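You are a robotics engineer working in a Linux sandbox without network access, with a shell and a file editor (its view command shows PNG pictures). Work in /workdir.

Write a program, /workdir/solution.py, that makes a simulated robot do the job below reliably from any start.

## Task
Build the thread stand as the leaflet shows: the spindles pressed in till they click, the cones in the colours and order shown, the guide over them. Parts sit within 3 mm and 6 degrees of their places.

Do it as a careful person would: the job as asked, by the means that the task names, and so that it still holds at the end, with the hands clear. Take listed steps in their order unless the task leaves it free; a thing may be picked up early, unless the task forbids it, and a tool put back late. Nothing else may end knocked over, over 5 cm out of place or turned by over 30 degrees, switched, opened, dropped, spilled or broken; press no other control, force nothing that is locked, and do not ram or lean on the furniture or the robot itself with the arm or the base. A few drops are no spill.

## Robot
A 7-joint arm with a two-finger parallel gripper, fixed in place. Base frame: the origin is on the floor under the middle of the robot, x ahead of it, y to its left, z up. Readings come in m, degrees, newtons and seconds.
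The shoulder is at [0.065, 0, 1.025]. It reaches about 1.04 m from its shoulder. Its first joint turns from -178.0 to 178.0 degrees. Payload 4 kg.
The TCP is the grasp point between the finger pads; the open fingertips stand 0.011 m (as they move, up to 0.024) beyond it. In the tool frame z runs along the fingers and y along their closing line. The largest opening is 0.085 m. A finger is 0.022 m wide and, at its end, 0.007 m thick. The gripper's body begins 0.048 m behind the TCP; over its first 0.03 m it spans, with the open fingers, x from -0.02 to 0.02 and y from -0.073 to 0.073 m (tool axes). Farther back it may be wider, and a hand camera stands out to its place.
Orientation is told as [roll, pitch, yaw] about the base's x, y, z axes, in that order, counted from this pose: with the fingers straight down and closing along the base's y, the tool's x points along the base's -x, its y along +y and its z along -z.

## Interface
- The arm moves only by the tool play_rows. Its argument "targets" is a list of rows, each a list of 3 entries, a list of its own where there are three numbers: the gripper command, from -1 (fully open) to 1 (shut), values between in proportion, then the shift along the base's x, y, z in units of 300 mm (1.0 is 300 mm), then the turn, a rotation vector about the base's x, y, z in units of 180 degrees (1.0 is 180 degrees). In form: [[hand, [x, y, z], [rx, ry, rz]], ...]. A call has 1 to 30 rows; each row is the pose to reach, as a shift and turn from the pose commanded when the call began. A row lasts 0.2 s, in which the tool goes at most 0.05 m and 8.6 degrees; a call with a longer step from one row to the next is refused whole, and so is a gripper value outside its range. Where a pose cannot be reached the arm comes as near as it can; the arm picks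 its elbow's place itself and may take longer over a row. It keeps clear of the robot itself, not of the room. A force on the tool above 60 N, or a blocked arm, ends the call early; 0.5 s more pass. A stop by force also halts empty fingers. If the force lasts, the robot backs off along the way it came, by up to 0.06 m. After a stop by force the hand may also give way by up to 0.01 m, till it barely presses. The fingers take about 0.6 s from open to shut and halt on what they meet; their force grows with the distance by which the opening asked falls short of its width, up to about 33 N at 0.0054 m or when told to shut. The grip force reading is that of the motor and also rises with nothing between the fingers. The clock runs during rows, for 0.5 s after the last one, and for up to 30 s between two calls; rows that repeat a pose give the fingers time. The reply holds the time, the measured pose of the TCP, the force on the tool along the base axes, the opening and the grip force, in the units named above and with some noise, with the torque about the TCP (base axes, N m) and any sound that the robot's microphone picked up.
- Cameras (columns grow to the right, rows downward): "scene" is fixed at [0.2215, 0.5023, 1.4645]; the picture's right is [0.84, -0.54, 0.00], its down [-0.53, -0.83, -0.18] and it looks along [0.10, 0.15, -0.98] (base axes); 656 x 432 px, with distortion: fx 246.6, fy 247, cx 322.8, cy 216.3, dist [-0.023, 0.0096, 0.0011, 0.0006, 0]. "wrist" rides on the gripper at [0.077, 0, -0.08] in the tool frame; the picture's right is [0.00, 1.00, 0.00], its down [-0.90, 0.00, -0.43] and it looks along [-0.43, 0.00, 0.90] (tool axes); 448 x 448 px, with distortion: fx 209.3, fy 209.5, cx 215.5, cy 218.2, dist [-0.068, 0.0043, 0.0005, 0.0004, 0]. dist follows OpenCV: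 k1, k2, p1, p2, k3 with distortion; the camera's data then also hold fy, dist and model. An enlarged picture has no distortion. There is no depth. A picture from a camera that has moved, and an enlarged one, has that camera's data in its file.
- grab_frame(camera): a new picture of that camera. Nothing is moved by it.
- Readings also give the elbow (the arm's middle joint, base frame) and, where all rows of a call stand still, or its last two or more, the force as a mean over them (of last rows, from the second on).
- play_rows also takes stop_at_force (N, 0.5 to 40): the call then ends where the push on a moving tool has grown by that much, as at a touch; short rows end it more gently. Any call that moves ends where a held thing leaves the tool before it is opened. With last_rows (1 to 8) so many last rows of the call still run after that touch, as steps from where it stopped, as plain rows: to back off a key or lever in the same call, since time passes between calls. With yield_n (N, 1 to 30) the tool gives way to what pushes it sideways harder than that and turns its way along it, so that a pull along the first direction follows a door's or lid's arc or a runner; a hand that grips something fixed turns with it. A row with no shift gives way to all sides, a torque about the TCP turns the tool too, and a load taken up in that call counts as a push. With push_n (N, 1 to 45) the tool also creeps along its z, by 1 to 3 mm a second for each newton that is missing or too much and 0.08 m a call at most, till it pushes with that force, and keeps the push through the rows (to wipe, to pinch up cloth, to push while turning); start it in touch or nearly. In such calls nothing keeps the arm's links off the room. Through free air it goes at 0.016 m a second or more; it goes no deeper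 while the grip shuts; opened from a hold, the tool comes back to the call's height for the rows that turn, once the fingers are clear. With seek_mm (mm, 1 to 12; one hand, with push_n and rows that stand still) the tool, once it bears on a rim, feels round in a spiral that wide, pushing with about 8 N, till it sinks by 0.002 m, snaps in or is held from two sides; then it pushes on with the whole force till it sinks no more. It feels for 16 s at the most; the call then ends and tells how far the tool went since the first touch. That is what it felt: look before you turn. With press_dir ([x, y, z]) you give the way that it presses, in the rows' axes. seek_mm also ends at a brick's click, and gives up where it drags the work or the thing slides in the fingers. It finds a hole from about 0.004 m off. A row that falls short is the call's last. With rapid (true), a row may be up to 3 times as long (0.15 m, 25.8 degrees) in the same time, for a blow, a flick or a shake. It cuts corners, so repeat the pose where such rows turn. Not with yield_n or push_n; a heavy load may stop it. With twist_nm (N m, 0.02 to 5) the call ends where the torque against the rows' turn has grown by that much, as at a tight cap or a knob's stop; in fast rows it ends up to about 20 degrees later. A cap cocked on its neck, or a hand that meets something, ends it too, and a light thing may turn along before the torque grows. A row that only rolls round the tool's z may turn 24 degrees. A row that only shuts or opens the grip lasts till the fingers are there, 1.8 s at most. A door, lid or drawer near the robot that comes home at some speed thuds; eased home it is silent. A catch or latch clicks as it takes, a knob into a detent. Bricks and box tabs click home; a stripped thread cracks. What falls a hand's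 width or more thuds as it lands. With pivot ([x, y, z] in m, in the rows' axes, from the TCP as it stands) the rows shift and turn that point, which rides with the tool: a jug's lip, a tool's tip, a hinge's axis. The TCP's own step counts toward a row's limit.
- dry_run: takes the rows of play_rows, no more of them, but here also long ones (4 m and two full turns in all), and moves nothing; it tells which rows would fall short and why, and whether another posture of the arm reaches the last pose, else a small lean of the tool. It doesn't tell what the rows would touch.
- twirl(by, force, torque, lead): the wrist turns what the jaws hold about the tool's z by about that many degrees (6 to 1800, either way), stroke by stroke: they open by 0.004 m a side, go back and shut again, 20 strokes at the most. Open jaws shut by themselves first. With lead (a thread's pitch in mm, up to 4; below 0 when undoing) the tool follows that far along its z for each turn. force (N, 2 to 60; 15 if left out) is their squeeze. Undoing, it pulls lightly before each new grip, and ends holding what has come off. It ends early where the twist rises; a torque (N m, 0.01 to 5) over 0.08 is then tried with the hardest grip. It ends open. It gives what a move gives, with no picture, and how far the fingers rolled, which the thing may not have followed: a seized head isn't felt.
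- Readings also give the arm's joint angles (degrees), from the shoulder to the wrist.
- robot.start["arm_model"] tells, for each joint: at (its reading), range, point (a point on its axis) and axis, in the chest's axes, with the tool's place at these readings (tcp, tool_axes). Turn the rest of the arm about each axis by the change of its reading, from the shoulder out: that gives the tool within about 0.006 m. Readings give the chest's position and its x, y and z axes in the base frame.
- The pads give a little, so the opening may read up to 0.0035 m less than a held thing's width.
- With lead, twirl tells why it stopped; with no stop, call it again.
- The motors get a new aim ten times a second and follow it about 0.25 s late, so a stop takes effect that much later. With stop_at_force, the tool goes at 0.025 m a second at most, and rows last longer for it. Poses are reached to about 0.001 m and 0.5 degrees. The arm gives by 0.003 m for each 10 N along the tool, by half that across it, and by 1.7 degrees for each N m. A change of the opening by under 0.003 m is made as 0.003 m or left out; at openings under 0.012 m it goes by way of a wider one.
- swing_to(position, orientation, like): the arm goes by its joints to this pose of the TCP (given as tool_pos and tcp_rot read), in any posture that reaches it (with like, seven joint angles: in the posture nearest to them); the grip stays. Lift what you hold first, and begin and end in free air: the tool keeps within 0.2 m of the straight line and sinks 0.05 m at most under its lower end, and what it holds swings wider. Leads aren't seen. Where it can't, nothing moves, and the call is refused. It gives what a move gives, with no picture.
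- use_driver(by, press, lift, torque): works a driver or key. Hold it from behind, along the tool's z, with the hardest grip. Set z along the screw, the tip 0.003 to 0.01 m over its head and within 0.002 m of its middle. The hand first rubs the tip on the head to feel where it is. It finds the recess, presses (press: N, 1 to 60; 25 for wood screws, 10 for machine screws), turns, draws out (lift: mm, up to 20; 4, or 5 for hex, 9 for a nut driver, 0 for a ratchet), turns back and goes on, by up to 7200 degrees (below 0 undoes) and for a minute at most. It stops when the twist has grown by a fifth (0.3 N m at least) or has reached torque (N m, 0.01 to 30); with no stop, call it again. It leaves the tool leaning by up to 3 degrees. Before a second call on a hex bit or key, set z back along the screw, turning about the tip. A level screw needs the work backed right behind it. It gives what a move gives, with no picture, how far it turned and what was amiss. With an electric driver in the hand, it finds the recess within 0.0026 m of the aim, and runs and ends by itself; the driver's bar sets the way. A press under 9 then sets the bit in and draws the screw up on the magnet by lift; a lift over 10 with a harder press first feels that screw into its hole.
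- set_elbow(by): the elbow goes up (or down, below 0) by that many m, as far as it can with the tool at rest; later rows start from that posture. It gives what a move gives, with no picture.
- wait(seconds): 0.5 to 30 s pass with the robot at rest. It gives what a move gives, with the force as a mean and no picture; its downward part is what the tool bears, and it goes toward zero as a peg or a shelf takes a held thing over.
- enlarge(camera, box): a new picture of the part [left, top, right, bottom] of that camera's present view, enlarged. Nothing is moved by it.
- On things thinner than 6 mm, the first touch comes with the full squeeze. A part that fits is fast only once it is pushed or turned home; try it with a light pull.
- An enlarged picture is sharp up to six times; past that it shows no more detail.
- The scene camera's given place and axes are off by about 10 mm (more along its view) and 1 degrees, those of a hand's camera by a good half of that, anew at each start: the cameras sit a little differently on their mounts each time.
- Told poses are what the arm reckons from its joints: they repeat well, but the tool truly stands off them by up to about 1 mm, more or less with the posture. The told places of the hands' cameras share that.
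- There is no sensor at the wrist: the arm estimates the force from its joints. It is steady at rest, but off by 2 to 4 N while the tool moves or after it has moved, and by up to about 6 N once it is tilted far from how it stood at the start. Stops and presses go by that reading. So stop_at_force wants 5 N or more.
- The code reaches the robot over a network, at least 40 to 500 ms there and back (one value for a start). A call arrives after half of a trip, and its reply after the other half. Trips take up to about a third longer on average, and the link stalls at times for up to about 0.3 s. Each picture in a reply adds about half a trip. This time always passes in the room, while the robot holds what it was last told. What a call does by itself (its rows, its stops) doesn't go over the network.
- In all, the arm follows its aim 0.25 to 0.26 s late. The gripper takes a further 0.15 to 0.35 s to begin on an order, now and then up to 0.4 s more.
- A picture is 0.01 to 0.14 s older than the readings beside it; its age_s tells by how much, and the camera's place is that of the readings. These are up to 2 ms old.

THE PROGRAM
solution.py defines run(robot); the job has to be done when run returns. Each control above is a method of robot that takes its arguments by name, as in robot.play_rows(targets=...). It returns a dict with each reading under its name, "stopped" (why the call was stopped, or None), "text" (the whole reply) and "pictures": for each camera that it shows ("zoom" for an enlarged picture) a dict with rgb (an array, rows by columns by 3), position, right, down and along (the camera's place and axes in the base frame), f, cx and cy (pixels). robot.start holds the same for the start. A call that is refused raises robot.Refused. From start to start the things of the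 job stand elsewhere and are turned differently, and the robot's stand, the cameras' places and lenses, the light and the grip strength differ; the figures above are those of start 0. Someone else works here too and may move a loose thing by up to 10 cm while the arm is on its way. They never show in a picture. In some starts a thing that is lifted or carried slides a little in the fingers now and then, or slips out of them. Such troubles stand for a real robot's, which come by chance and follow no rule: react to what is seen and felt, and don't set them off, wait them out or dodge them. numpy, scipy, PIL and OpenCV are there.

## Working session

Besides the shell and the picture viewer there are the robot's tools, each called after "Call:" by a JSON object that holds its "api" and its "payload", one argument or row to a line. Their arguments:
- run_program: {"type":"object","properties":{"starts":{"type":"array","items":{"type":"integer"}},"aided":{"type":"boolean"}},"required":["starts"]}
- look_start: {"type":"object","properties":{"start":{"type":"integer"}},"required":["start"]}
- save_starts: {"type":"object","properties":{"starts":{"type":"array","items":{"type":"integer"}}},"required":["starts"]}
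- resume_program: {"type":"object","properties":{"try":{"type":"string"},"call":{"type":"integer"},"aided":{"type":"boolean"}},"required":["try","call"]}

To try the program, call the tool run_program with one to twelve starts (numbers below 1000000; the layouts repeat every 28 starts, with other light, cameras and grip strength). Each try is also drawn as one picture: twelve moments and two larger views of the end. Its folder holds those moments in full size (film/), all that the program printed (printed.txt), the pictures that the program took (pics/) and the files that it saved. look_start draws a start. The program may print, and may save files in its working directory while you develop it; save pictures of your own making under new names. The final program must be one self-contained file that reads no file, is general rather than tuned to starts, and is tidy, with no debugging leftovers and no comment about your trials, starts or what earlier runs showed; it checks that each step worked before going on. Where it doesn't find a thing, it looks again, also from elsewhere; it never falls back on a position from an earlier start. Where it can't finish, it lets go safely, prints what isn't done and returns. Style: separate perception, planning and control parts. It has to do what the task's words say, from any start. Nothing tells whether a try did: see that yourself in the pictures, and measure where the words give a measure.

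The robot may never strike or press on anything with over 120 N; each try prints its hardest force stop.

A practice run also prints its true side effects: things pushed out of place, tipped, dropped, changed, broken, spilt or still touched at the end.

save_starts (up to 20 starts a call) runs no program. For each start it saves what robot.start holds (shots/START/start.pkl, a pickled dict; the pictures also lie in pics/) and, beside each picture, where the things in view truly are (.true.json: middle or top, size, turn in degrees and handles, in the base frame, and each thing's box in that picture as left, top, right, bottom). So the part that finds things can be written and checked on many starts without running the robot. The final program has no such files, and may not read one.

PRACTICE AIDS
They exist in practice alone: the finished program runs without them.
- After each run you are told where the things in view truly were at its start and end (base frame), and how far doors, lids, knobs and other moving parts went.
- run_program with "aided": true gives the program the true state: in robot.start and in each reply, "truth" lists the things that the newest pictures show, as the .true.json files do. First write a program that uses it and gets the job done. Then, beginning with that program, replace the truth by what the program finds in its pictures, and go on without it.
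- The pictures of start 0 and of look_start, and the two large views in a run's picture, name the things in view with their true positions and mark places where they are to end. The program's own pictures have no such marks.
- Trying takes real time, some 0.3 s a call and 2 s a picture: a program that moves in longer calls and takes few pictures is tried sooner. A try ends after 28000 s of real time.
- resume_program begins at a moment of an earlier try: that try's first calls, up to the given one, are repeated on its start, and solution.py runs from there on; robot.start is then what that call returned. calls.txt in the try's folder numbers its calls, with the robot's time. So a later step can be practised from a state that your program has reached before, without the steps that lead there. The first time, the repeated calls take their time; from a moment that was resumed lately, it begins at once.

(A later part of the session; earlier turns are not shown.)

```bash
cd /workdir && wc -l src/*.py && cat src/a_geometry.py src/b_kit.py
```

```text
   237 src/a_geometry.py
   226 src/b_kit.py
   291 src/c_vision.py
   270 src/d_search.py
   420 src/e_planning.py
   258 src/f_control.py
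   351 src/g_job.py
  2053 total
"""Builds the thread stand of the leaflet: spindles, cone holders, cones, mast and guide.

The file has five parts: geometry and the shapes of the kit, perception, planning, control, and the job.
Lengths are in metres and poses are 4 x 4 matrices in the robot's base frame unless a name says otherwise.
"""
import copy
import itertools
from collections import Counter
from dataclasses import dataclass, field
from functools import cached_property, lru_cache

import cv2
import numpy as np
from scipy.spatial.transform import Rotation

# ======================================================================================================
# Geometry
# ======================================================================================================

MM = 0.001
DEG = np.pi / 180
EX, EY, UP = np.eye(3)


def unit(v):
    return v / np.maximum(np.linalg.norm(v, axis=-1, keepdims=True), 1e-12)


def turn(rotvec):
    rotvec = np.array(rotvec, float)
    return Rotation.from_rotvec(rotvec.reshape(-1, 3)).as_matrix().reshape(rotvec.shape + (3,))


def turn_between(a, b):
    """Rotation vector, in base axes, that takes the orientation of pose a to that of pose b."""
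    return Rotation.from_matrix(b[..., :3, :3] @ np.swapaxes(a[..., :3, :3], -1, -2)).as_rotvec()


def angle_between(a, b):
    return np.arccos(np.clip(np.sum(unit(a) * unit(b), axis=-1), -1, 1))


def pose(place=(0, 0, 0), axes=np.eye(3)):
    place, axes = np.asarray(place, float), np.asarray(axes, float)
    out = np.zeros(np.broadcast_shapes(place.shape[:-1], axes.shape[:-2]) + (4, 4))
    out[..., :3, :3], out[..., :3, 3], out[..., 3, 3] = axes, place, 1
    return out


def inverse(frame):
    back = np.swapaxes(frame[..., :3, :3], -1, -2)
    return pose(-(back @ frame[..., :3, 3:])[..., 0], back)


def apply(frame, points):
    """Points of a frame (or of a stack of frames) in the outer axes."""
    points = np.asarray(points, float)
    if points.ndim == 1:
        return frame[..., :3, :3] @ points + frame[..., :3, 3]
    return points @ np.swapaxes(frame[..., :3, :3], -1, -2) + frame[..., None, :3, 3]


def shifted(frame, by):
    return pose(frame[..., :3, 3] + by, frame[..., :3, :3])


def raised(frame, by):
    """The frame moved along its own z."""
    return shifted(frame, by * frame[..., :3, 2])


def nudge(step):
    """Pose of a small step: three shifts, then a rotation vector."""
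    return pose(step[..., :3], turn(step[..., 3:]))


def step_of(frame):
    return np.r_[frame[:3, 3], Rotation.from_matrix(frame[:3, :3]).as_rotvec()]


def axes_from(z, x_hint):
    """Right-handed axes with the given z, and x as near to the hint as can be."""
    z = unit(np.asarray(z, float))
    y = unit(np.cross(z, x_hint))
    return np.stack([np.cross(y, z), y, np.broadcast_to(z, y.shape)], axis=-1)


def heading(angle):
    return np.stack([np.cos(angle), np.sin(angle), np.zeros_like(angle)], axis=-1)


def turn_about_z(angle):
    return pose(axes=turn(np.multiply.outer(angle, UP)))


class Box:
    """Convex piece given by its limits along x, y and z of a frame, in millimetres."""

    def __init__(self, xs, ys, zs, frame=np.eye(4)):
        low, high = np.array([xs, ys, zs], float).T * MM
        self.half = (high - low) / 2
        self.centre, self.axes = apply(frame, (low + high) / 2), frame[:3, :3]
        self.corners = apply(frame, list(itertools.product(*zip(low, high))))
        normals = np.vstack([self.axes.T, -self.axes.T])
        self.planes = np.c_[normals, -np.tile(self.half, 2) - normals @ self.centre]

    def lines(self, _eye):
        return [(self.corners[i], self.corners[i | bit]) for i in range(8) for bit in (1, 2, 4) if not i & bit]

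    def distance(self, points):
        return outside(np.abs((points - self.centre) @ self.axes) - self.half)

    def balls(self):
        radius = self.half.min()
        rows = [np.linspace(-h + radius, h - radius, int(np.ceil(h / radius - 0.3))) for h in self.half]
        centres = np.array(list(itertools.product(*rows))) @ self.axes.T + self.centre
        return np.vstack([np.c_[centres, np.full(len(centres), radius)], np.c_[self.corners, np.zeros(8)]])


class Frustum:
    """Convex piece of revolution about z, from (height, radius) to (height, radius), in millimetres."""

    def __init__(self, foot, head):
        (self.z0, self.r0), (self.z1, self.r1) = np.array([foot, head], float) * MM
        self.slope = (self.r1 - self.r0) / (self.z1 - self.z0)
        around = heading(np.arange(20) * np.pi / 10)
        self.corners = np.vstack([around * self.r0 + UP * self.z0, around * self.r1 + UP * self.z1])
        sides = np.c_[around - UP * self.slope, np.full(20, self.slope * self.z0 - self.r0)]
        self.planes = np.vstack([sides / np.hypot(1, self.slope), [0, 0, 1, -self.z1], [0, 0, -1, self.z0]])

    def radius_at(self, z):
        return self.r0 + self.slope * (z - self.z0)

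    def lines(self, eye):
        """The two straight lines of the outline as seen from the eye."""
        ratio = self.radius_at(eye[2]) / max(np.hypot(eye[0], eye[1]), 1e-9)
        if abs(ratio) >= 1:
            return []
        sides = heading(np.arctan2(eye[1], eye[0]) + np.arccos(ratio) * np.array([1, -1]))
        return [(side * self.r0 + UP * self.z0, side * self.r1 + UP * self.z1) for side in sides]

    def distance(self, points):
        z = points[..., 2]
        side = np.hypot(points[..., 0], points[..., 1]) - self.radius_at(np.clip(z, self.z0, self.z1))
        return outside(np.stack([side / np.hypot(1, self.slope), np.maximum(self.z0 - z, z - self.z1)], axis=-1))

    def balls(self):
        low, high = self.z0 + self.r0, self.z1 - self.r1
        z = np.linspace(low, high, int((high - low) / self.r1) + 2) if high > low else np.r_[self.z0 + self.z1] / 2
        core = z[:, None] * UP
        rims = self.corners[::2] if self.r0 > 5 * MM else self.corners[::5]
        return np.vstack([np.c_[core, -self.distance(core)], np.c_[rims, np.zeros(len(rims))]])


def outside(excess):
    """Signed distance from the amounts by which points exceed limits that are square to each other."""
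    return np.linalg.norm(np.maximum(excess, 0), axis=-1) + np.minimum(excess.max(-1), 0)


class Shape:
    """A union of convex pieces, with the edges by which it is recognised.

    outlined: pieces whose straight edges count; rings: circles about z (x, y, z, radius, in mm);
    loops: closed chains of straight edges (mm).
    """
    SAMPLES = 36

    def __init__(self, pieces, outlined=(), rings=(), loops=()):
        self.pieces, self.outlined = pieces, outlined
        self.rings = np.array(rings, float).reshape(-1, 1, 4) * MM
        loops = [np.array(loop, float) * MM for loop in loops]
        self.segments = [pair for loop in loops for pair in zip(loop, np.roll(loop, -1, axis=0))]
        self.corners = np.vstack([piece.corners for piece in pieces])
        self.low, self.high = self.corners.min(0), self.corners.max(0)
        self.middle = (self.low + self.high) / 2
        self.radius = np.linalg.norm(self.corners - self.middle, axis=1).max()

    @cached_property
    def balls(self):
        """Balls (x, y, z, radius) that stand in for the shape when it is tested against others."""
        return np.vstack([piece.balls() for piece in self.pieces])

    def distance(self, points):
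        return np.min([piece.distance(points) for piece in self.pieces], axis=0)

    def hides(self, eye, points, margin):
        """Which points lie behind the shape, grown by the margin, as seen from the eye (shape's frame)."""
        rays = (points - eye).T
        hidden = np.zeros(len(points), bool)
        for piece in self.pieces:
            gap = piece.planes[:, :3] @ eye + piece.planes[:, 3] - margin
            rate = piece.planes[:, :3] @ rays
            with np.errstate(divide="ignore", invalid="ignore"):
                at = -gap[:, None] / rate
            enter, leave = np.where(rate < 0, at, 0).max(0), np.where(rate >= 0, at, 1).min(0)
            hidden |= (0 < enter) & (enter < np.minimum(leave, 1))
        return hidden

    def edges(self, eye):
        """Points and directions along each edge (edges by samples by 3), as seen from the eye (shape's frame)."""
        ends = np.reshape(self.segments + [line for piece in self.outlined for line in piece.lines(eye)], (-1, 2, 3))
        start, span = ends[:, :1], ends[:, 1:] - ends[:, :1]
        around = heading(np.arange(self.SAMPLES) * 2 * np.pi / self.SAMPLES)
        straight = start + span * np.linspace(0.07, 0.93, self.SAMPLES)[:, None]
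        round_ = self.rings[..., :3] + self.rings[..., 3:] * around
        ways = [np.broadcast_to(unit(span), straight.shape), np.broadcast_to(np.cross(UP, around), round_.shape)]
        return np.concatenate([straight, round_]), np.concatenate(ways)


def clearance(balls, frames, bodies, enough=30 * MM):
    """For each frame, the least distance of its balls from the bodies (capped at `enough`)."""
    points = apply(frames, balls[:, :3])
    least = np.full(points.shape[:-1], enough)
    radii = np.broadcast_to(balls[:, 3], least.shape)
    flat = points.reshape(-1, 3)
    low, high, reach = flat.min(0), flat.max(0), enough + balls[:, 3].max()
    for shape, frame in bodies:
        corners = apply(frame, shape.corners)
        if (corners.min(0) > high + reach).any() or (corners.max(0) < low - reach).any():
            continue
        near = ((points > corners.min(0) - (enough + radii)[..., None])
                & (points < corners.max(0) + (enough + radii)[..., None])).all(-1)
        if near.any():
            least[near] = np.minimum(least[near], shape.distance(apply(inverse(frame), points[near])) - radii[near])
    return least.min(-1)


def lathe(profile):
    return [Frustum(a, b) for a, b in zip(profile, profile[1:]) if b[0] > a[0]]


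def rectangle(xs, ys, z):
    return [(xs[0], ys[0], z), (xs[1], ys[0], z), (xs[1], ys[1], z), (xs[0], ys[1], z)]


def square(half, z, y=0):
    return rectangle((-half, half), (y - half, y + half), z)
from a_geometry import *  # LINK

# ------------------------------------------------------------------------------------------------------
# The kit, its board and the hand (figures in millimetres)
# ------------------------------------------------------------------------------------------------------

# The base's frame: origin under its middle, x along the row of holes, y toward the socket.
HOLES = [(x, -15) for x in (-111, -37, 37, 111)]
SOCKET_Y = 38.4
BASE_TOP = 18
BASE_PLATE = Box((-155, 155), (-55, 55), (0, BASE_TOP))
BASE = Shape([BASE_PLATE, Box((-11.3, 11.3), (SOCKET_Y - 11.3, SOCKET_Y + 11.3), (BASE_TOP, 46))],
             rings=[(x, y, BASE_TOP, 4.5) for x, y in HOLES],
             loops=[rectangle((-155, 155), (-55, 55), BASE_TOP), square(11.3, 45, SOCKET_Y), square(7.3, 46, SOCKET_Y)])

# The job board and what is fixed on it, in the frame of the base that it carries.
BOARD = Box((-340, 340), (-218, 62), (-10, 0))
RACK = Box((173, 327), (15, 39), (0, 22))
RACK_HOLES = [(185.2 + 43 * k, 27, 0) for k in range(4)]
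RESTS = ([Box((x - 6, x + 6), (-108, -76), (0, 8)) for x in (-80, 80)] + [Box((-5, 5), (-147, -137), (0, 6))]
         + [Box((x - 7, x + 7), (-204, -187), (0, 26)) for x in (-75, 75)])
FITTINGS = Shape([RACK, *RESTS])
JOB_BOARD = Shape([BOARD, RACK, *RESTS])
TABLE = Box((-390, 390), (-235, 282), (-40, -10))
TABLE_AND_BEYOND = Shape([Box((-520, 520), (-330, 420), (-60, -10))])
HEADROOM = Shape([Box((-450, 450), (-240, 330), (-10, 290))])

# The leaflet's frame: origin in the middle of its lower edge, y toward its back.
LEAFLET_FACE = pose(axes=turn(EX * 60 * DEG))
LEAFLET = Shape([Box((-210, 210), (0, 299), (-5, 0), LEAFLET_FACE), Box((-210, 210), (0, 193), (-6, 0)),
                 Box((-150, 150), (95, 170), (0, 160))],
                loops=[apply(LEAFLET_FACE, rectangle((-210, 210), (0, 299), 0))])
PICTURED_CONES = [(22, 63, 0), (39, 58, 0), (56, 53, 0), (74, 47, 0)]   # on its face, in the finished stand's picture

SPINDLE = Shape(lathe([(0, 3), (1, 4), (109, 4), (110, 3)]), outlined=lathe([(1, 4), (109, 4)]),
                rings=[(0, 0, 110, 3), (0, 0, 109, 4), (0, 0, 1, 4), (0, 0, 0, 3)])
HOLDER = Shape(lathe([(0, 29.9), (4, 29.9), (4, 16.4), (25, 16.4), (40, 12)]),
               outlined=lathe([(4, 16.4), (25, 16.4), (40, 12)]),
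               rings=[(0, 0, 0, 29.9), (0, 0, 4, 29.9), (0, 0, 40, 12), (0, 0, 40, 4.35), (0, 0, 0, 4.35)])
CONE = Shape(lathe([(0, 20), (6, 20), (6, 24), (10.5, 27.8), (98, 17.3), (102, 13.6), (102, 12.3), (110, 11.6)]),
             outlined=lathe([(10.5, 27.8), (98, 17.3)]),
             rings=[(0, 0, 110, 11.6), (0, 0, 110, 8.65), (0, 0, 10.5, 27.8), (0, 0, 0, 20), (0, 0, 0, 17)])
MAST = Shape([Box((-6, 6), (-6, 6), (1, 239)), Box((-5, 5), (-5, 5), (0, 240))],
             outlined=[Box((-6, 6), (-6, 6), (1, 239))], loops=[square(5, 0), square(5, 240)])
GUIDE_PIECES = [Box((-10.3, 10.3), (-10.3, 10.3), (0, 28)), Box((-6, 6), (-46, -10), (20, 28)),
                Box((-125, 125), (-61.3, -45.3), (20, 28))]
GUIDE = Shape(GUIDE_PIECES, outlined=GUIDE_PIECES, rings=[(x, -53.3, 28.4, r) for x, _ in HOLES for r in (5.6, 2.8)])


def fingertip(width):
    """How far the fingertips stand beyond the TCP at this opening (both in mm)."""
    return np.sqrt(57.5 ** 2 - (width / 2 - 5.7) ** 2) - 33


@lru_cache(maxsize=None)
def hand_shape(width):
    """The gripper, its camera and the wrist in the tool's frame, at an opening in whole millimetres."""
    def link(start, end, half_width, thickness):
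        start, end = np.r_[0, start], np.r_[0, end]
        frame = pose(start * MM, axes_from(end - start, EX))
        ends = (-thickness / 2, np.linalg.norm(end - start) + thickness / 2)
        return Box((-half_width, half_width), (-thickness / 2, thickness / 2), ends, frame)

    tip = fingertip(width)
    knuckle = np.array([width / 2 + 7.5, tip - 44.5])
    swing = 33.3 * DEG - np.arcsin((knuckle[0] - 13.2) / 57.5)
    crank = np.array([30.6, -83.5]) + 31.7 * np.array([np.cos(swing), np.sin(swing)])
    heel = knuckle + (18, -6.5)
    pieces = [Box((-19, 19), (-28, 28), (-62, -48)), Box((-20, 20), (-40, 40), (-80, -60)),
              Box((64, 102), (-15, 15), (-110, -74)), Box((-59, 80), (-16, 16), (-121, -90)),
              Box((-59, -30), (-16, 16), (-108, -78)),
              Box((20, 75), (-46, 46), (-172, -138)), *lathe([(-310, 47), (-135, 47), (-135, 39), (-78, 39)])]
    for side in ((1, 1), (-1, 1)):
        pieces += [Box((-11, 11), sorted([side[0] * width / 2, side[0] * (width / 2 + 7.5)]), (tip - 37.5, tip)),
                   link((knuckle + (1, 25)) * side, (knuckle + (2, 2)) * side, 12, 12),
                   link((knuckle + (5, 11)) * side, heel * side, 13.5, 13),
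                   link(heel * side, crank * side, 13.5, 13),
                   link(np.multiply((13.2, -77.5), side), knuckle * side, 19.5, 13),
                   link(np.multiply((30.6, -83.5), side), crank * side, 12, 16)]
    return Shape(pieces)


@dataclass(eq=False)
class Kind:
    """What all parts of one sort have in common. Their z points up when they are in place."""
    name: str
    shape: Shape
    turns: int              # how many turns about z look alike (0: all of them)
    reversible: bool        # whether either end may be the lower one
    rests: tuple            # tilts about x (degrees) at which it may be found
    parks: tuple            # those at which it can be put down on a flat top
    holds: tuple            # height and width (mm) at which the fingers may take it, each with a demerit
    bites: tuple            # how far the fingertips may pass its axis when they come from the side, mm
    tilt: float             # best angle between the fingers' way and its axis, degrees
    detail: float           # finest pixel that helps to measure it, mm
    fine: bool = True       # whether it takes enlarged pictures to handle it
    clicks: bool = False    # whether it has to be pressed till it clicks


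SPINDLES = Kind("spindle", SPINDLE, turns=0, reversible=True, rests=(0, 90), parks=(90,),
                holds=((98, 8, 0),), bites=(20, 2.6), tilt=18, detail=0.12, clicks=True)
HOLDERS = Kind("cone holder", HOLDER, turns=0, reversible=False, rests=(0, 14, 116, 180), parks=(0, 116),
               holds=((22, 33, 0),), bites=(20, 10), tilt=28, detail=0.25)
CONES = Kind("cone", CONE, turns=0, reversible=False, rests=(0, 97), parks=(0, 97),
             holds=((80, 41, 0), (62, 45, 0.7), (42, 50, 1.5), (22, 54, 2.5)), bites=(20, 9), tilt=20, detail=0.6,
             fine=False)
MASTS = Kind("mast", MAST, turns=4, reversible=True, rests=(90,), parks=(90,),
             holds=((140, 12, 0), (152, 12, 0.1), (164, 12, 0.4), (125, 12, 0.4)), bites=(10.5, 4.3), tilt=58, detail=0.2)
GUIDES = Kind("guide", GUIDE, turns=1, reversible=False, rests=(0, 21.4, 180), parks=(21.4, 180),
              holds=((18, 21, 0),), bites=(20, 9), tilt=20, detail=0.3)

CONE_COLOURS = ("red", "yellow", "green", "blue", "white")
KIT = [(MASTS, "white"), (GUIDES, "teal"), *[(HOLDERS, "black")] * 4, *((CONES, colour) for colour in CONE_COLOURS),
       *[(SPINDLES, "steel")] * 4]


@dataclass(eq=False)
class Part:
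    kind: Kind
    colour: str
    pose: np.ndarray

    @property
    def middle(self):
        return apply(self.pose, self.kind.shape.middle)


@dataclass(eq=False)
class Seat:
    """A place for a part, relative to the base or to the part that carries it.

    entry: the part's travel from meeting its counterpart, at the seat's mouth, to sitting home.
    """
    kind: Kind
    colour: str
    offset: np.ndarray
    entry: float
    carrier: "Seat" = None
    part: Part = None
    pressed: bool = False   # whether a part that clicks has been pressed home

    @property
    def name(self):
        return f"{self.colour} {self.kind.name}"

    @property
    def done(self):
        return self.part is not None and (self.pressed or not self.kind.clicks)

    def takes(self, part):
        return (self.kind, self.colour) == (part.kind, part.colour)


def stand_seats(cone_colours):
    """All seats in the order of the leaflet's steps; the colours are those of the cones from left to right."""
    spindles = [Seat(SPINDLES, "steel", pose(np.array([x, y, 5]) * MM), 13 * MM) for x, y in HOLES]
    holders = [Seat(HOLDERS, "black", pose(UP * 13 * MM), 97 * MM, spindle) for spindle in spindles]
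    cones = [Seat(CONES, colour, pose(UP * 17 * MM), 93 * MM, spindle) for spindle, colour in zip(spindles, cone_colours)]
    mast = Seat(MASTS, "white", pose(np.array([0, SOCKET_Y, BASE_TOP]) * MM), 28 * MM)
    return spindles + holders + cones + [mast, Seat(GUIDES, "teal", pose(UP * 220 * MM), 20 * MM, mast)]


@dataclass
class World:
    """What is known of the things on the table. The table's frame is where the base was at first."""
    table: np.ndarray
    base: np.ndarray
    leaflet: np.ndarray = None
    parts: list = field(default_factory=list)
    seats: list = field(default_factory=list)

    def fixtures(self):
        return [(TABLE_AND_BEYOND, self.table), (JOB_BOARD, self.base), (BASE, self.base)]

    def things(self, *without):
        """The leaflet and the parts, as (shape, pose)."""
        leaflet = [] if self.leaflet is None else [(LEAFLET, self.leaflet)]
        return leaflet + [(part.kind.shape, part.pose) for part in self.parts if part not in without]

    def bodies(self, *without):
        return self.fixtures() + self.things(*without)

    def unknown(self):
        """The room that is left for things that haven't been surveyed yet, as (shape, pose)."""
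        return [] if self.seats else [(HEADROOM, shifted(self.table, -UP * 160 * MM * (self.leaflet is not None)))]

    def loose(self):
        return [part for part in self.parts if all(seat.part is not part for seat in self.seats)]

    def next_seats(self):
        """The empty seats of the leaflet's first step that isn't done."""
        empty = [seat for seat in self.seats if seat.part is None]
        return [seat for seat in empty if seat.kind is empty[0].kind]

    def move_base(self, frame):
        for seat in self.seats:
            if seat.part is not None:
                seat.part.pose = frame @ inverse(self.base) @ seat.part.pose
        self.base = frame

    def wants(self, part):
        """Whether the stand has an empty seat for such a part."""
        return any(seat.part is None and seat.takes(part) for seat in self.seats)

    def place_of(self, seat):
        """A part's pose in a seat; on a carrier that leans, upright under the carrier's top."""
        if seat.carrier is None:
            return self.base @ seat.offset
        mouth = raised(seat.carrier.part.pose @ seat.offset, seat.entry)
        return pose(mouth[:3, 3] - UP * seat.entry, axes_from(UP, mouth[:3, 0]))

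    def mouth_of(self, seat):
        return self.place_of(seat)[:3, 3] + UP * seat.entry

    def missing(self):
        """The parts of the kit whose place is unknown, as (kind, colour)."""
        return list((Counter(KIT) - Counter((part.kind, part.colour) for part in self.parts)).elements())

    def floor(self, points):
        """The height of the table, the board or the base under points."""
        heights = np.zeros(points.shape[:-1])
        for box, frame in ((TABLE, self.table), (BOARD, self.base), (BASE_PLATE, self.base)):
            local = apply(inverse(frame), points) - box.centre
            over = (np.abs(local) < box.half)[..., :2].all(-1) | (box is TABLE)
            heights[over] = frame[2, 3] + box.centre[2] + box.half[2]
        return heights
```

```bash
cd /workdir && cat src/c_vision.py
```

```text
from b_kit import *  # LINK

# ======================================================================================================
# Perception
# ======================================================================================================


@dataclass
class Camera:
    """A camera: the correction (in its own frame) of the pose that is told for it, and the logs of white paper in it."""
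    mount: np.ndarray = field(default_factory=lambda: np.eye(4))
    white: np.ndarray = None


class View:
    """One picture and what it takes to relate its pixels to the room."""

    def __init__(self, picture, camera):
        left, _, right = np.linalg.svd(np.column_stack([picture["right"], picture["down"], picture["along"]]))
        self.told = pose(picture["position"], left @ right)
        self.camera = camera
        self.tool, self.covers = None, []    # for the hand's camera: the tool's pose, and what moves with it
        self.focal = np.array([picture["f"], picture.get("fy", picture["f"])], float)
        self.centre = np.array([picture["cx"], picture["cy"]], float) - 0.5
        self.distortion = np.array(picture.get("dist", np.zeros(5)), float)
        self.rgb = np.asarray(picture["rgb"], np.float32)
        self.size = np.array(self.rgb.shape[1::-1])
        self.tone = cv2.GaussianBlur(255 * (self.rgb / 255) ** 0.75, (0, 0), 0.7)
        self.edge_maps = {}

    @property
    def pose(self):
        return self.told @ self.camera.mount

    @property
    def eye(self):
        return self.pose[:3, 3]

    def carried(self, tool, hand=None):
        """This view as if the tool that bears the camera had stood at another pose."""
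        other = copy.copy(self)
        other.told, other.tool = tool @ inverse(self.tool) @ self.told, tool
        other.covers = [(hand or self.covers[0][0], tool)]
        return other

    def project(self, points):
        """Pixels of points; those beside or behind the camera fall far outside the picture."""
        local = (points - self.eye) @ self.pose[:3, :3]
        x, y = np.moveaxis(np.clip(local[..., :2] / np.maximum(local[..., 2:], 1e-6), -1.9, 1.9), -1, 0)
        k1, k2, p1, p2, k3 = self.distortion
        r2 = x * x + y * y
        gain = 1 + np.minimum(r2, 3) * (k1 + np.minimum(r2, 3) * (k2 + r2 * k3))
        bent = [x * gain + 2 * p1 * x * y + p2 * (r2 + 2 * x * x), y * gain + p1 * (r2 + 2 * y * y) + 2 * p2 * x * y]
        return np.stack(bent, axis=-1) * self.focal + self.centre

    def on_level(self, pixels, height):
        """The points at a height that show at these pixels."""
        matrix = np.array([[self.focal[0], 0, self.centre[0]], [0, self.focal[1], self.centre[1]], [0, 0, 1]])
        flat = cv2.undistortPoints(np.asarray(pixels, float).reshape(-1, 1, 2), matrix, self.distortion)[:, 0]
        rays = np.c_[flat, np.ones(len(flat))] @ self.pose[:3, :3].T
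        return self.eye + rays * (height - self.eye[2]) / np.minimum(rays[:, 2:], -1e-3)

    def frames(self, pixels, border=2):
        return ((pixels >= border) & (pixels <= self.size - 1 - border)).all(-1)

    def pixel_size(self, point):
        return np.linalg.norm(point - self.eye) / self.focal[0]

    def shows(self, points, covers=()):
        """Which points lie in the picture, clear of the hand and of the given (shape, pose) pairs."""
        shown = self.frames(self.project(points))
        for shape, frame in [*self.covers, *covers]:
            rays, to_middle = points - self.eye, apply(frame, shape.middle) - self.eye
            nearest = np.clip(rays @ to_middle / (rays ** 2).sum(-1), 0, 1)[..., None] * rays
            doubtful = shown & (np.linalg.norm(nearest - to_middle, axis=-1) < shape.radius)
            if doubtful.any():
                back = inverse(frame)
                shown[doubtful] = ~shape.hides(apply(back, self.eye), apply(back, points[doubtful]), 0.4 * MM)
        return shown

    def sample(self, image, pixels):
        """Values of an image-sized array at pixels, which may be stacked in any way."""
        x, y = np.moveaxis(np.clip(np.rint(pixels), 0, self.size - 1).astype(int), -1, 0)
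        return image[y, x]

    @cached_property
    def grain(self):
        """Per pixel, the way across the edge there as a complex number of twice its angle, near 0 in flat places."""
        slope = cv2.Sobel(self.tone, cv2.CV_32F, 1, 0) / 8 + 1j * cv2.Sobel(self.tone, cv2.CV_32F, 0, 1) / 8
        doubled, power = (slope ** 2).sum(-1), (np.abs(slope) ** 2).sum(-1)
        real, imaginary, power = (cv2.GaussianBlur(a, (0, 0), 0.8) for a in (doubled.real, doubled.imag, power))
        return (real + 1j * imaginary) / (power + 12)

    @cached_property
    def logs(self):
        return np.log(cv2.GaussianBlur(self.rgb, (0, 0), 0.8) + 6)

    def edge_near(self, pixels, across, slack):
        """How clearly an edge with the given way across it passes within `slack` pixels, from 0 to 1."""
        slack = int(min(slack, 16))
        if slack not in self.edge_maps:
            disc = cv2.getStructuringElement(cv2.MORPH_ELLIPSE, (2 * slack + 1, 2 * slack + 1))
            fits = [(self.grain * np.exp(-1j * k * np.pi / 6)).real.astype(np.float32) for k in range(12)]
            self.edge_maps[slack] = np.stack([cv2.dilate(np.maximum(fit, 0) ** 3, disc) for fit in fits])
        x, y = np.moveaxis(np.clip(np.rint(pixels), 0, self.size - 1).astype(int), -1, 0)
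        way = np.rint(np.arctan2(across[..., 1], across[..., 0]) * 12 / np.pi).astype(int) % 12
        return self.edge_maps[slack][way, y, x] * self.frames(pixels)


class Outline:
    """The edge points of a shape at a pose that a view shows, with their pixels and the ways across them."""

    def __init__(self, view, shape, frame, covers=()):
        eye = apply(inverse(frame), view.eye)
        local, ways = shape.edges(eye)
        facing = ~shape.hides(eye, local.reshape(-1, 3), -0.4 * MM).reshape(local.shape[:2])
        shown = facing.copy()
        shown[facing] = view.shows(apply(frame, local[facing]), covers)
        gaps = np.linalg.norm(np.diff(view.project(apply(frame, local)), axis=1), axis=-1).mean(1)
        stride = np.ceil(np.maximum(shown.sum(1) / 18, 2 / (gaps + 1e-6))).astype(int)[:, None]
        kept = shown & (np.cumsum(shown, axis=1) % stride == stride // 2)
        self.view, self.share, self.local = view, shown.sum() / max(facing.sum(), 1), local[kept]
        points = apply(frame, self.local)
        self.pixels = view.project(points)
        self.along = unit(view.project(points + ways[kept] @ frame[:3, :3].T * 1e-4) - self.pixels)
        self.across = self.along[:, ::-1] * (1, -1)
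        self.pixel_size = view.pixel_size(apply(frame, shape.middle))
        self.offsets = self.strengths = None

    def seek(self, reach):
        """Notes for each point the strongest edges of the picture that run its way within reach (m)."""
        span = int(np.clip(reach / self.pixel_size, 2, 40))
        steps = np.arange(-span - 1, span + 1.1, 0.5)
        strip = (self.pixels[:, None, None] + self.across[:, None, None] * steps[:, None, None]
                 + self.along[:, None, None] * np.array([-1.2, 0, 1.2])[:, None]).astype(np.float32)
        strip = strip.reshape(len(strip), -1, 2)
        tones = cv2.remap(self.view.tone, strip, None, cv2.INTER_LINEAR, borderMode=cv2.BORDER_REPLICATE)
        tones = tones.reshape(len(strip), len(steps), 3, 3)
        rise = np.linalg.norm((tones[:, 2:] - tones[:, :-2]).mean(2), axis=-1)
        drift = np.linalg.norm(tones[:, 1:-1, 2] - tones[:, 1:-1, 0], axis=-1) / 2.4
        before, here, after = rise[:, :-2], rise[:, 1:-1], rise[:, 2:]
        peaks = np.where((here >= before) & (here > after) & (here > 2.5 + 1.5 * drift[:, 1:-1]), here, 0)
        places = steps[2:-2] + 0.25 * np.clip((before - after) / np.minimum(before - 2 * here + after, -1e-6), -2, 2)
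        best = np.argsort(-peaks, axis=1)[:, :4]
        self.offsets, self.strengths = np.take_along_axis(places, best, 1), np.take_along_axis(peaks, best, 1)

    def misfit(self, frame, tolerance):
        """Per point: its place, its distance from the likeliest edge (pixels), that distance's gradient, a weight."""
        points = apply(frame, self.local)
        moved = self.view.project(points[None] + np.vstack([np.zeros(3), np.eye(3) * 1e-5])[:, None])
        across = ((moved - self.pixels) * self.across).sum(-1)
        errors = across[0][:, None] - self.offsets
        scale = max(tolerance / self.pixel_size, 0.45)
        weights = np.sqrt(self.strengths / (self.strengths + 25)) / (1 + (errors / scale) ** 2) ** 2
        pick = np.arange(len(points)), weights.argmax(1)
        noise = np.hypot(0.5 * scale, 0.15 * MM / self.pixel_size)
        return points, errors[pick], (across[1:] - across[0]).T / 1e-5, weights[pick] / (2 * noise) ** 2

    def support(self):
        """Per point, how well the picture bears it out, from -1 (an edge runs across it) to 1."""
        way = self.across[:, 0] + 1j * self.across[:, 1]
        return (self.view.sample(self.view.grain, self.pixels) * np.conj(way) ** 2).real


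def outlines(views, shape, frame, covers=(), reach=None):
    found = [Outline(view, shape, frame, covers) for view in views]
    found = [outline for outline in found if len(outline.local) >= 5]
    if reach:
        for outline in found:
            outline.seek(reach)
    return found


def support(views, shape, frame, covers=()):
    """How well the views bear out a shape at a pose (0 if they don't show it), and the most of it that one shows."""
    seen = outlines(views, shape, frame, covers)
    if not seen:
        return 0.0, 0.0
    return np.concatenate([outline.support() for outline in seen]).mean(), max(outline.share for outline in seen)


class Guess:
    """Where a thing is expected: a pose, and how far off it may be.

    spread: three shifts (mm) and three turns (degrees) in the frame `about`; a point stands for level axes there.
    """

    def __init__(self, frame, spread, about):
        self.frame = frame
        self.spread = np.array(spread, float) * np.repeat([MM, DEG], 3)
        self.about = about if np.ndim(about) == 2 else pose(about)

    def at(self, steps):
        return self.about @ nudge(steps) @ inverse(self.about) @ self.frame

    def play(self, shape):
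        """About how far the shape's points may be from where they are expected."""
        arm = np.linalg.norm(apply(self.frame, shape.middle) - self.about[:3, 3]) + 0.6 * shape.radius
        return np.hypot(self.spread[:3].max(), arm * self.spread[3:].max())


def scan(views, shape, guess, covers, count=4):
    """A few distinct steps from the guess at which the shape's edges lie near edges of the views."""
    seen = outlines(views, shape, guess.frame, covers)
    random = np.random.default_rng(0)
    steps = random.normal(size=(1500, 6))
    play = guess.play(shape)
    for slack in 0.4 / 2 ** np.arange(max(3, np.log2(play / (3 * MM)))):
        frames, scores = guess.at(steps * guess.spread), -0.002 * (steps ** 2).sum(1)
        for outline in seen:
            some = slice(None, None, len(outline.local) * len(seen) // 120 + 1)
            pixels = outline.view.project(apply(frames, outline.local[some]))
            near = outline.view.edge_near(pixels, outline.across[some], slack * play / outline.pixel_size)
            scores += near.mean(1) / len(seen)
        best = distinct(steps[np.argsort(-scores)[:300]], 2 * slack, 24, guess, shape, play)
        steps = np.vstack([best, np.repeat(best, 30, axis=0) + random.normal(size=(30 * len(best), 6)) * slack])
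    return best[:count] * guess.spread


def distinct(steps, share, count, guess, shape, play):
    """The first steps, in units of the guess's spread, that put the shape at places apart from each other."""
    ends = apply(guess.at(steps * guess.spread), [shape.low, shape.high])
    kept, left = [], np.ones(len(steps), bool)
    while left.any() and len(kept) < count:
        kept.append(left.argmax())
        left &= np.linalg.norm(ends - ends[kept[-1]], axis=-1).max(1) > share * play
    return steps[kept]


def refine(views, shape, guess, covers, step, reach):
    """The step from the guess, near the given one, at which the shape's edges best match the views."""
    stiffness, axes = np.diag(1 / guess.spread ** 2), guess.about[:3, :3]
    while reach > 0.4 * MM:
        seen = outlines(views, shape, guess.at(step), covers, reach)
        for tolerance in reach * np.array([0.6, 0.4, 0.3, 0.2]):
            matrix, pull, frame = stiffness.copy(), stiffness @ step, guess.at(step)
            for outline in seen:
                points, errors, gradients, weights = outline.misfit(frame, tolerance)
                rows = np.c_[gradients @ axes, np.cross(points - apply(guess.about, step[:3]), gradients) @ axes]
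                matrix += rows.T @ (rows * weights[:, None])
                pull += rows.T @ (errors * weights)
            step = step - np.linalg.solve(matrix, pull)
        reach /= 2.2
    return step


def locate(views, shape, guess, covers=(), starts=()):
    """The pose near the guess that the views bear out best, and how well they do. starts: more steps to try."""
    reach = np.clip(0.4 * guess.play(shape), 1.2 * MM, 4 * MM)
    found = []
    for step in [np.zeros(6), *starts, *scan(views, shape, guess, covers)]:
        step = refine(views, shape, guess, covers, step, reach)
        borne = support(views, shape, guess.at(step), covers)[0]
        found.append((borne - 0.004 * ((step / guess.spread) ** 2).sum(), borne, guess.at(step)))
    _, borne, frame = max(found, key=lambda entry: entry[0])
    return frame, borne


def calibrate(views, base, covers=()):
    """Corrects the mount of the views' camera together with the base's pose, which is returned."""
    camera = views[0].camera
    stiffness = np.diag(1 / np.r_[[8 * MM] * 3, [1 * DEG] * 3, [50 * MM] * 3, 0.05 * DEG, 0.05 * DEG, 5 * DEG] ** 2)
    apart = [locate([view], BASE, Guess(base, (8, 8, 8, 0.7, 0.7, 1), base), covers)[0] for view in views]
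    for tolerances in ((30, 15, 8, 4, 2, 1), (1.5, 1, 0.6, 0.4), (0.6, 0.4, 0.3, 0.2)):
        seen = [outline for view, frame in zip(views, apart) for outline in outlines([view], BASE, frame, covers, 2 * MM)]
        for tolerance in tolerances:
            matrix = stiffness.copy()
            pull = stiffness @ np.r_[step_of(camera.mount), np.zeros(3), np.cross(UP, base[:3, 2])]
            for outline in seen:
                points, errors, gradients, weights = outline.misfit(base, tolerance * MM)
                eye, axes = outline.view.eye, outline.view.pose[:3, :3]
                rows = np.c_[-gradients @ axes, -np.cross(points - eye, gradients) @ axes,
                             gradients, np.cross(points - base[:3, 3], gradients)]
                matrix += rows.T @ (rows * weights[:, None])
                pull += rows.T @ (errors * weights)
            step = -np.linalg.solve(matrix, pull)
            camera.mount = camera.mount @ nudge(step[:6])
            base = pose(base[:3, 3] + step[6:9], turn(step[9:]) @ base[:3, :3])
        apart = [base] * len(views)
    return base


def reconcile(tools, cameras):
    """From tool poses as read and camera poses as told with them: the camera's pose in the tool's frame, and the
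    steady shift and turn (base axes) that the readings lack."""
    mount = inverse(tools[0]) @ cameras[0]
    expected = tools @ mount
    gaps = np.stack([(cameras - expected)[:, :3, 3], turn_between(expected, cameras)], axis=-1).reshape(-1, 2)
    rows = np.concatenate([tools[:, :3, :3], np.broadcast_to(np.eye(3), tools[:, :3, :3].shape)], axis=2).reshape(-1, 6)
    own, offset = np.linalg.solve(rows.T @ rows + 0.02 * np.eye(6), rows.T @ gaps).reshape(2, 3, 2).swapaxes(1, 2)
    return pose(mount[:3, 3] + own[0], turn(own[1]) @ mount[:3, :3]), offset
```

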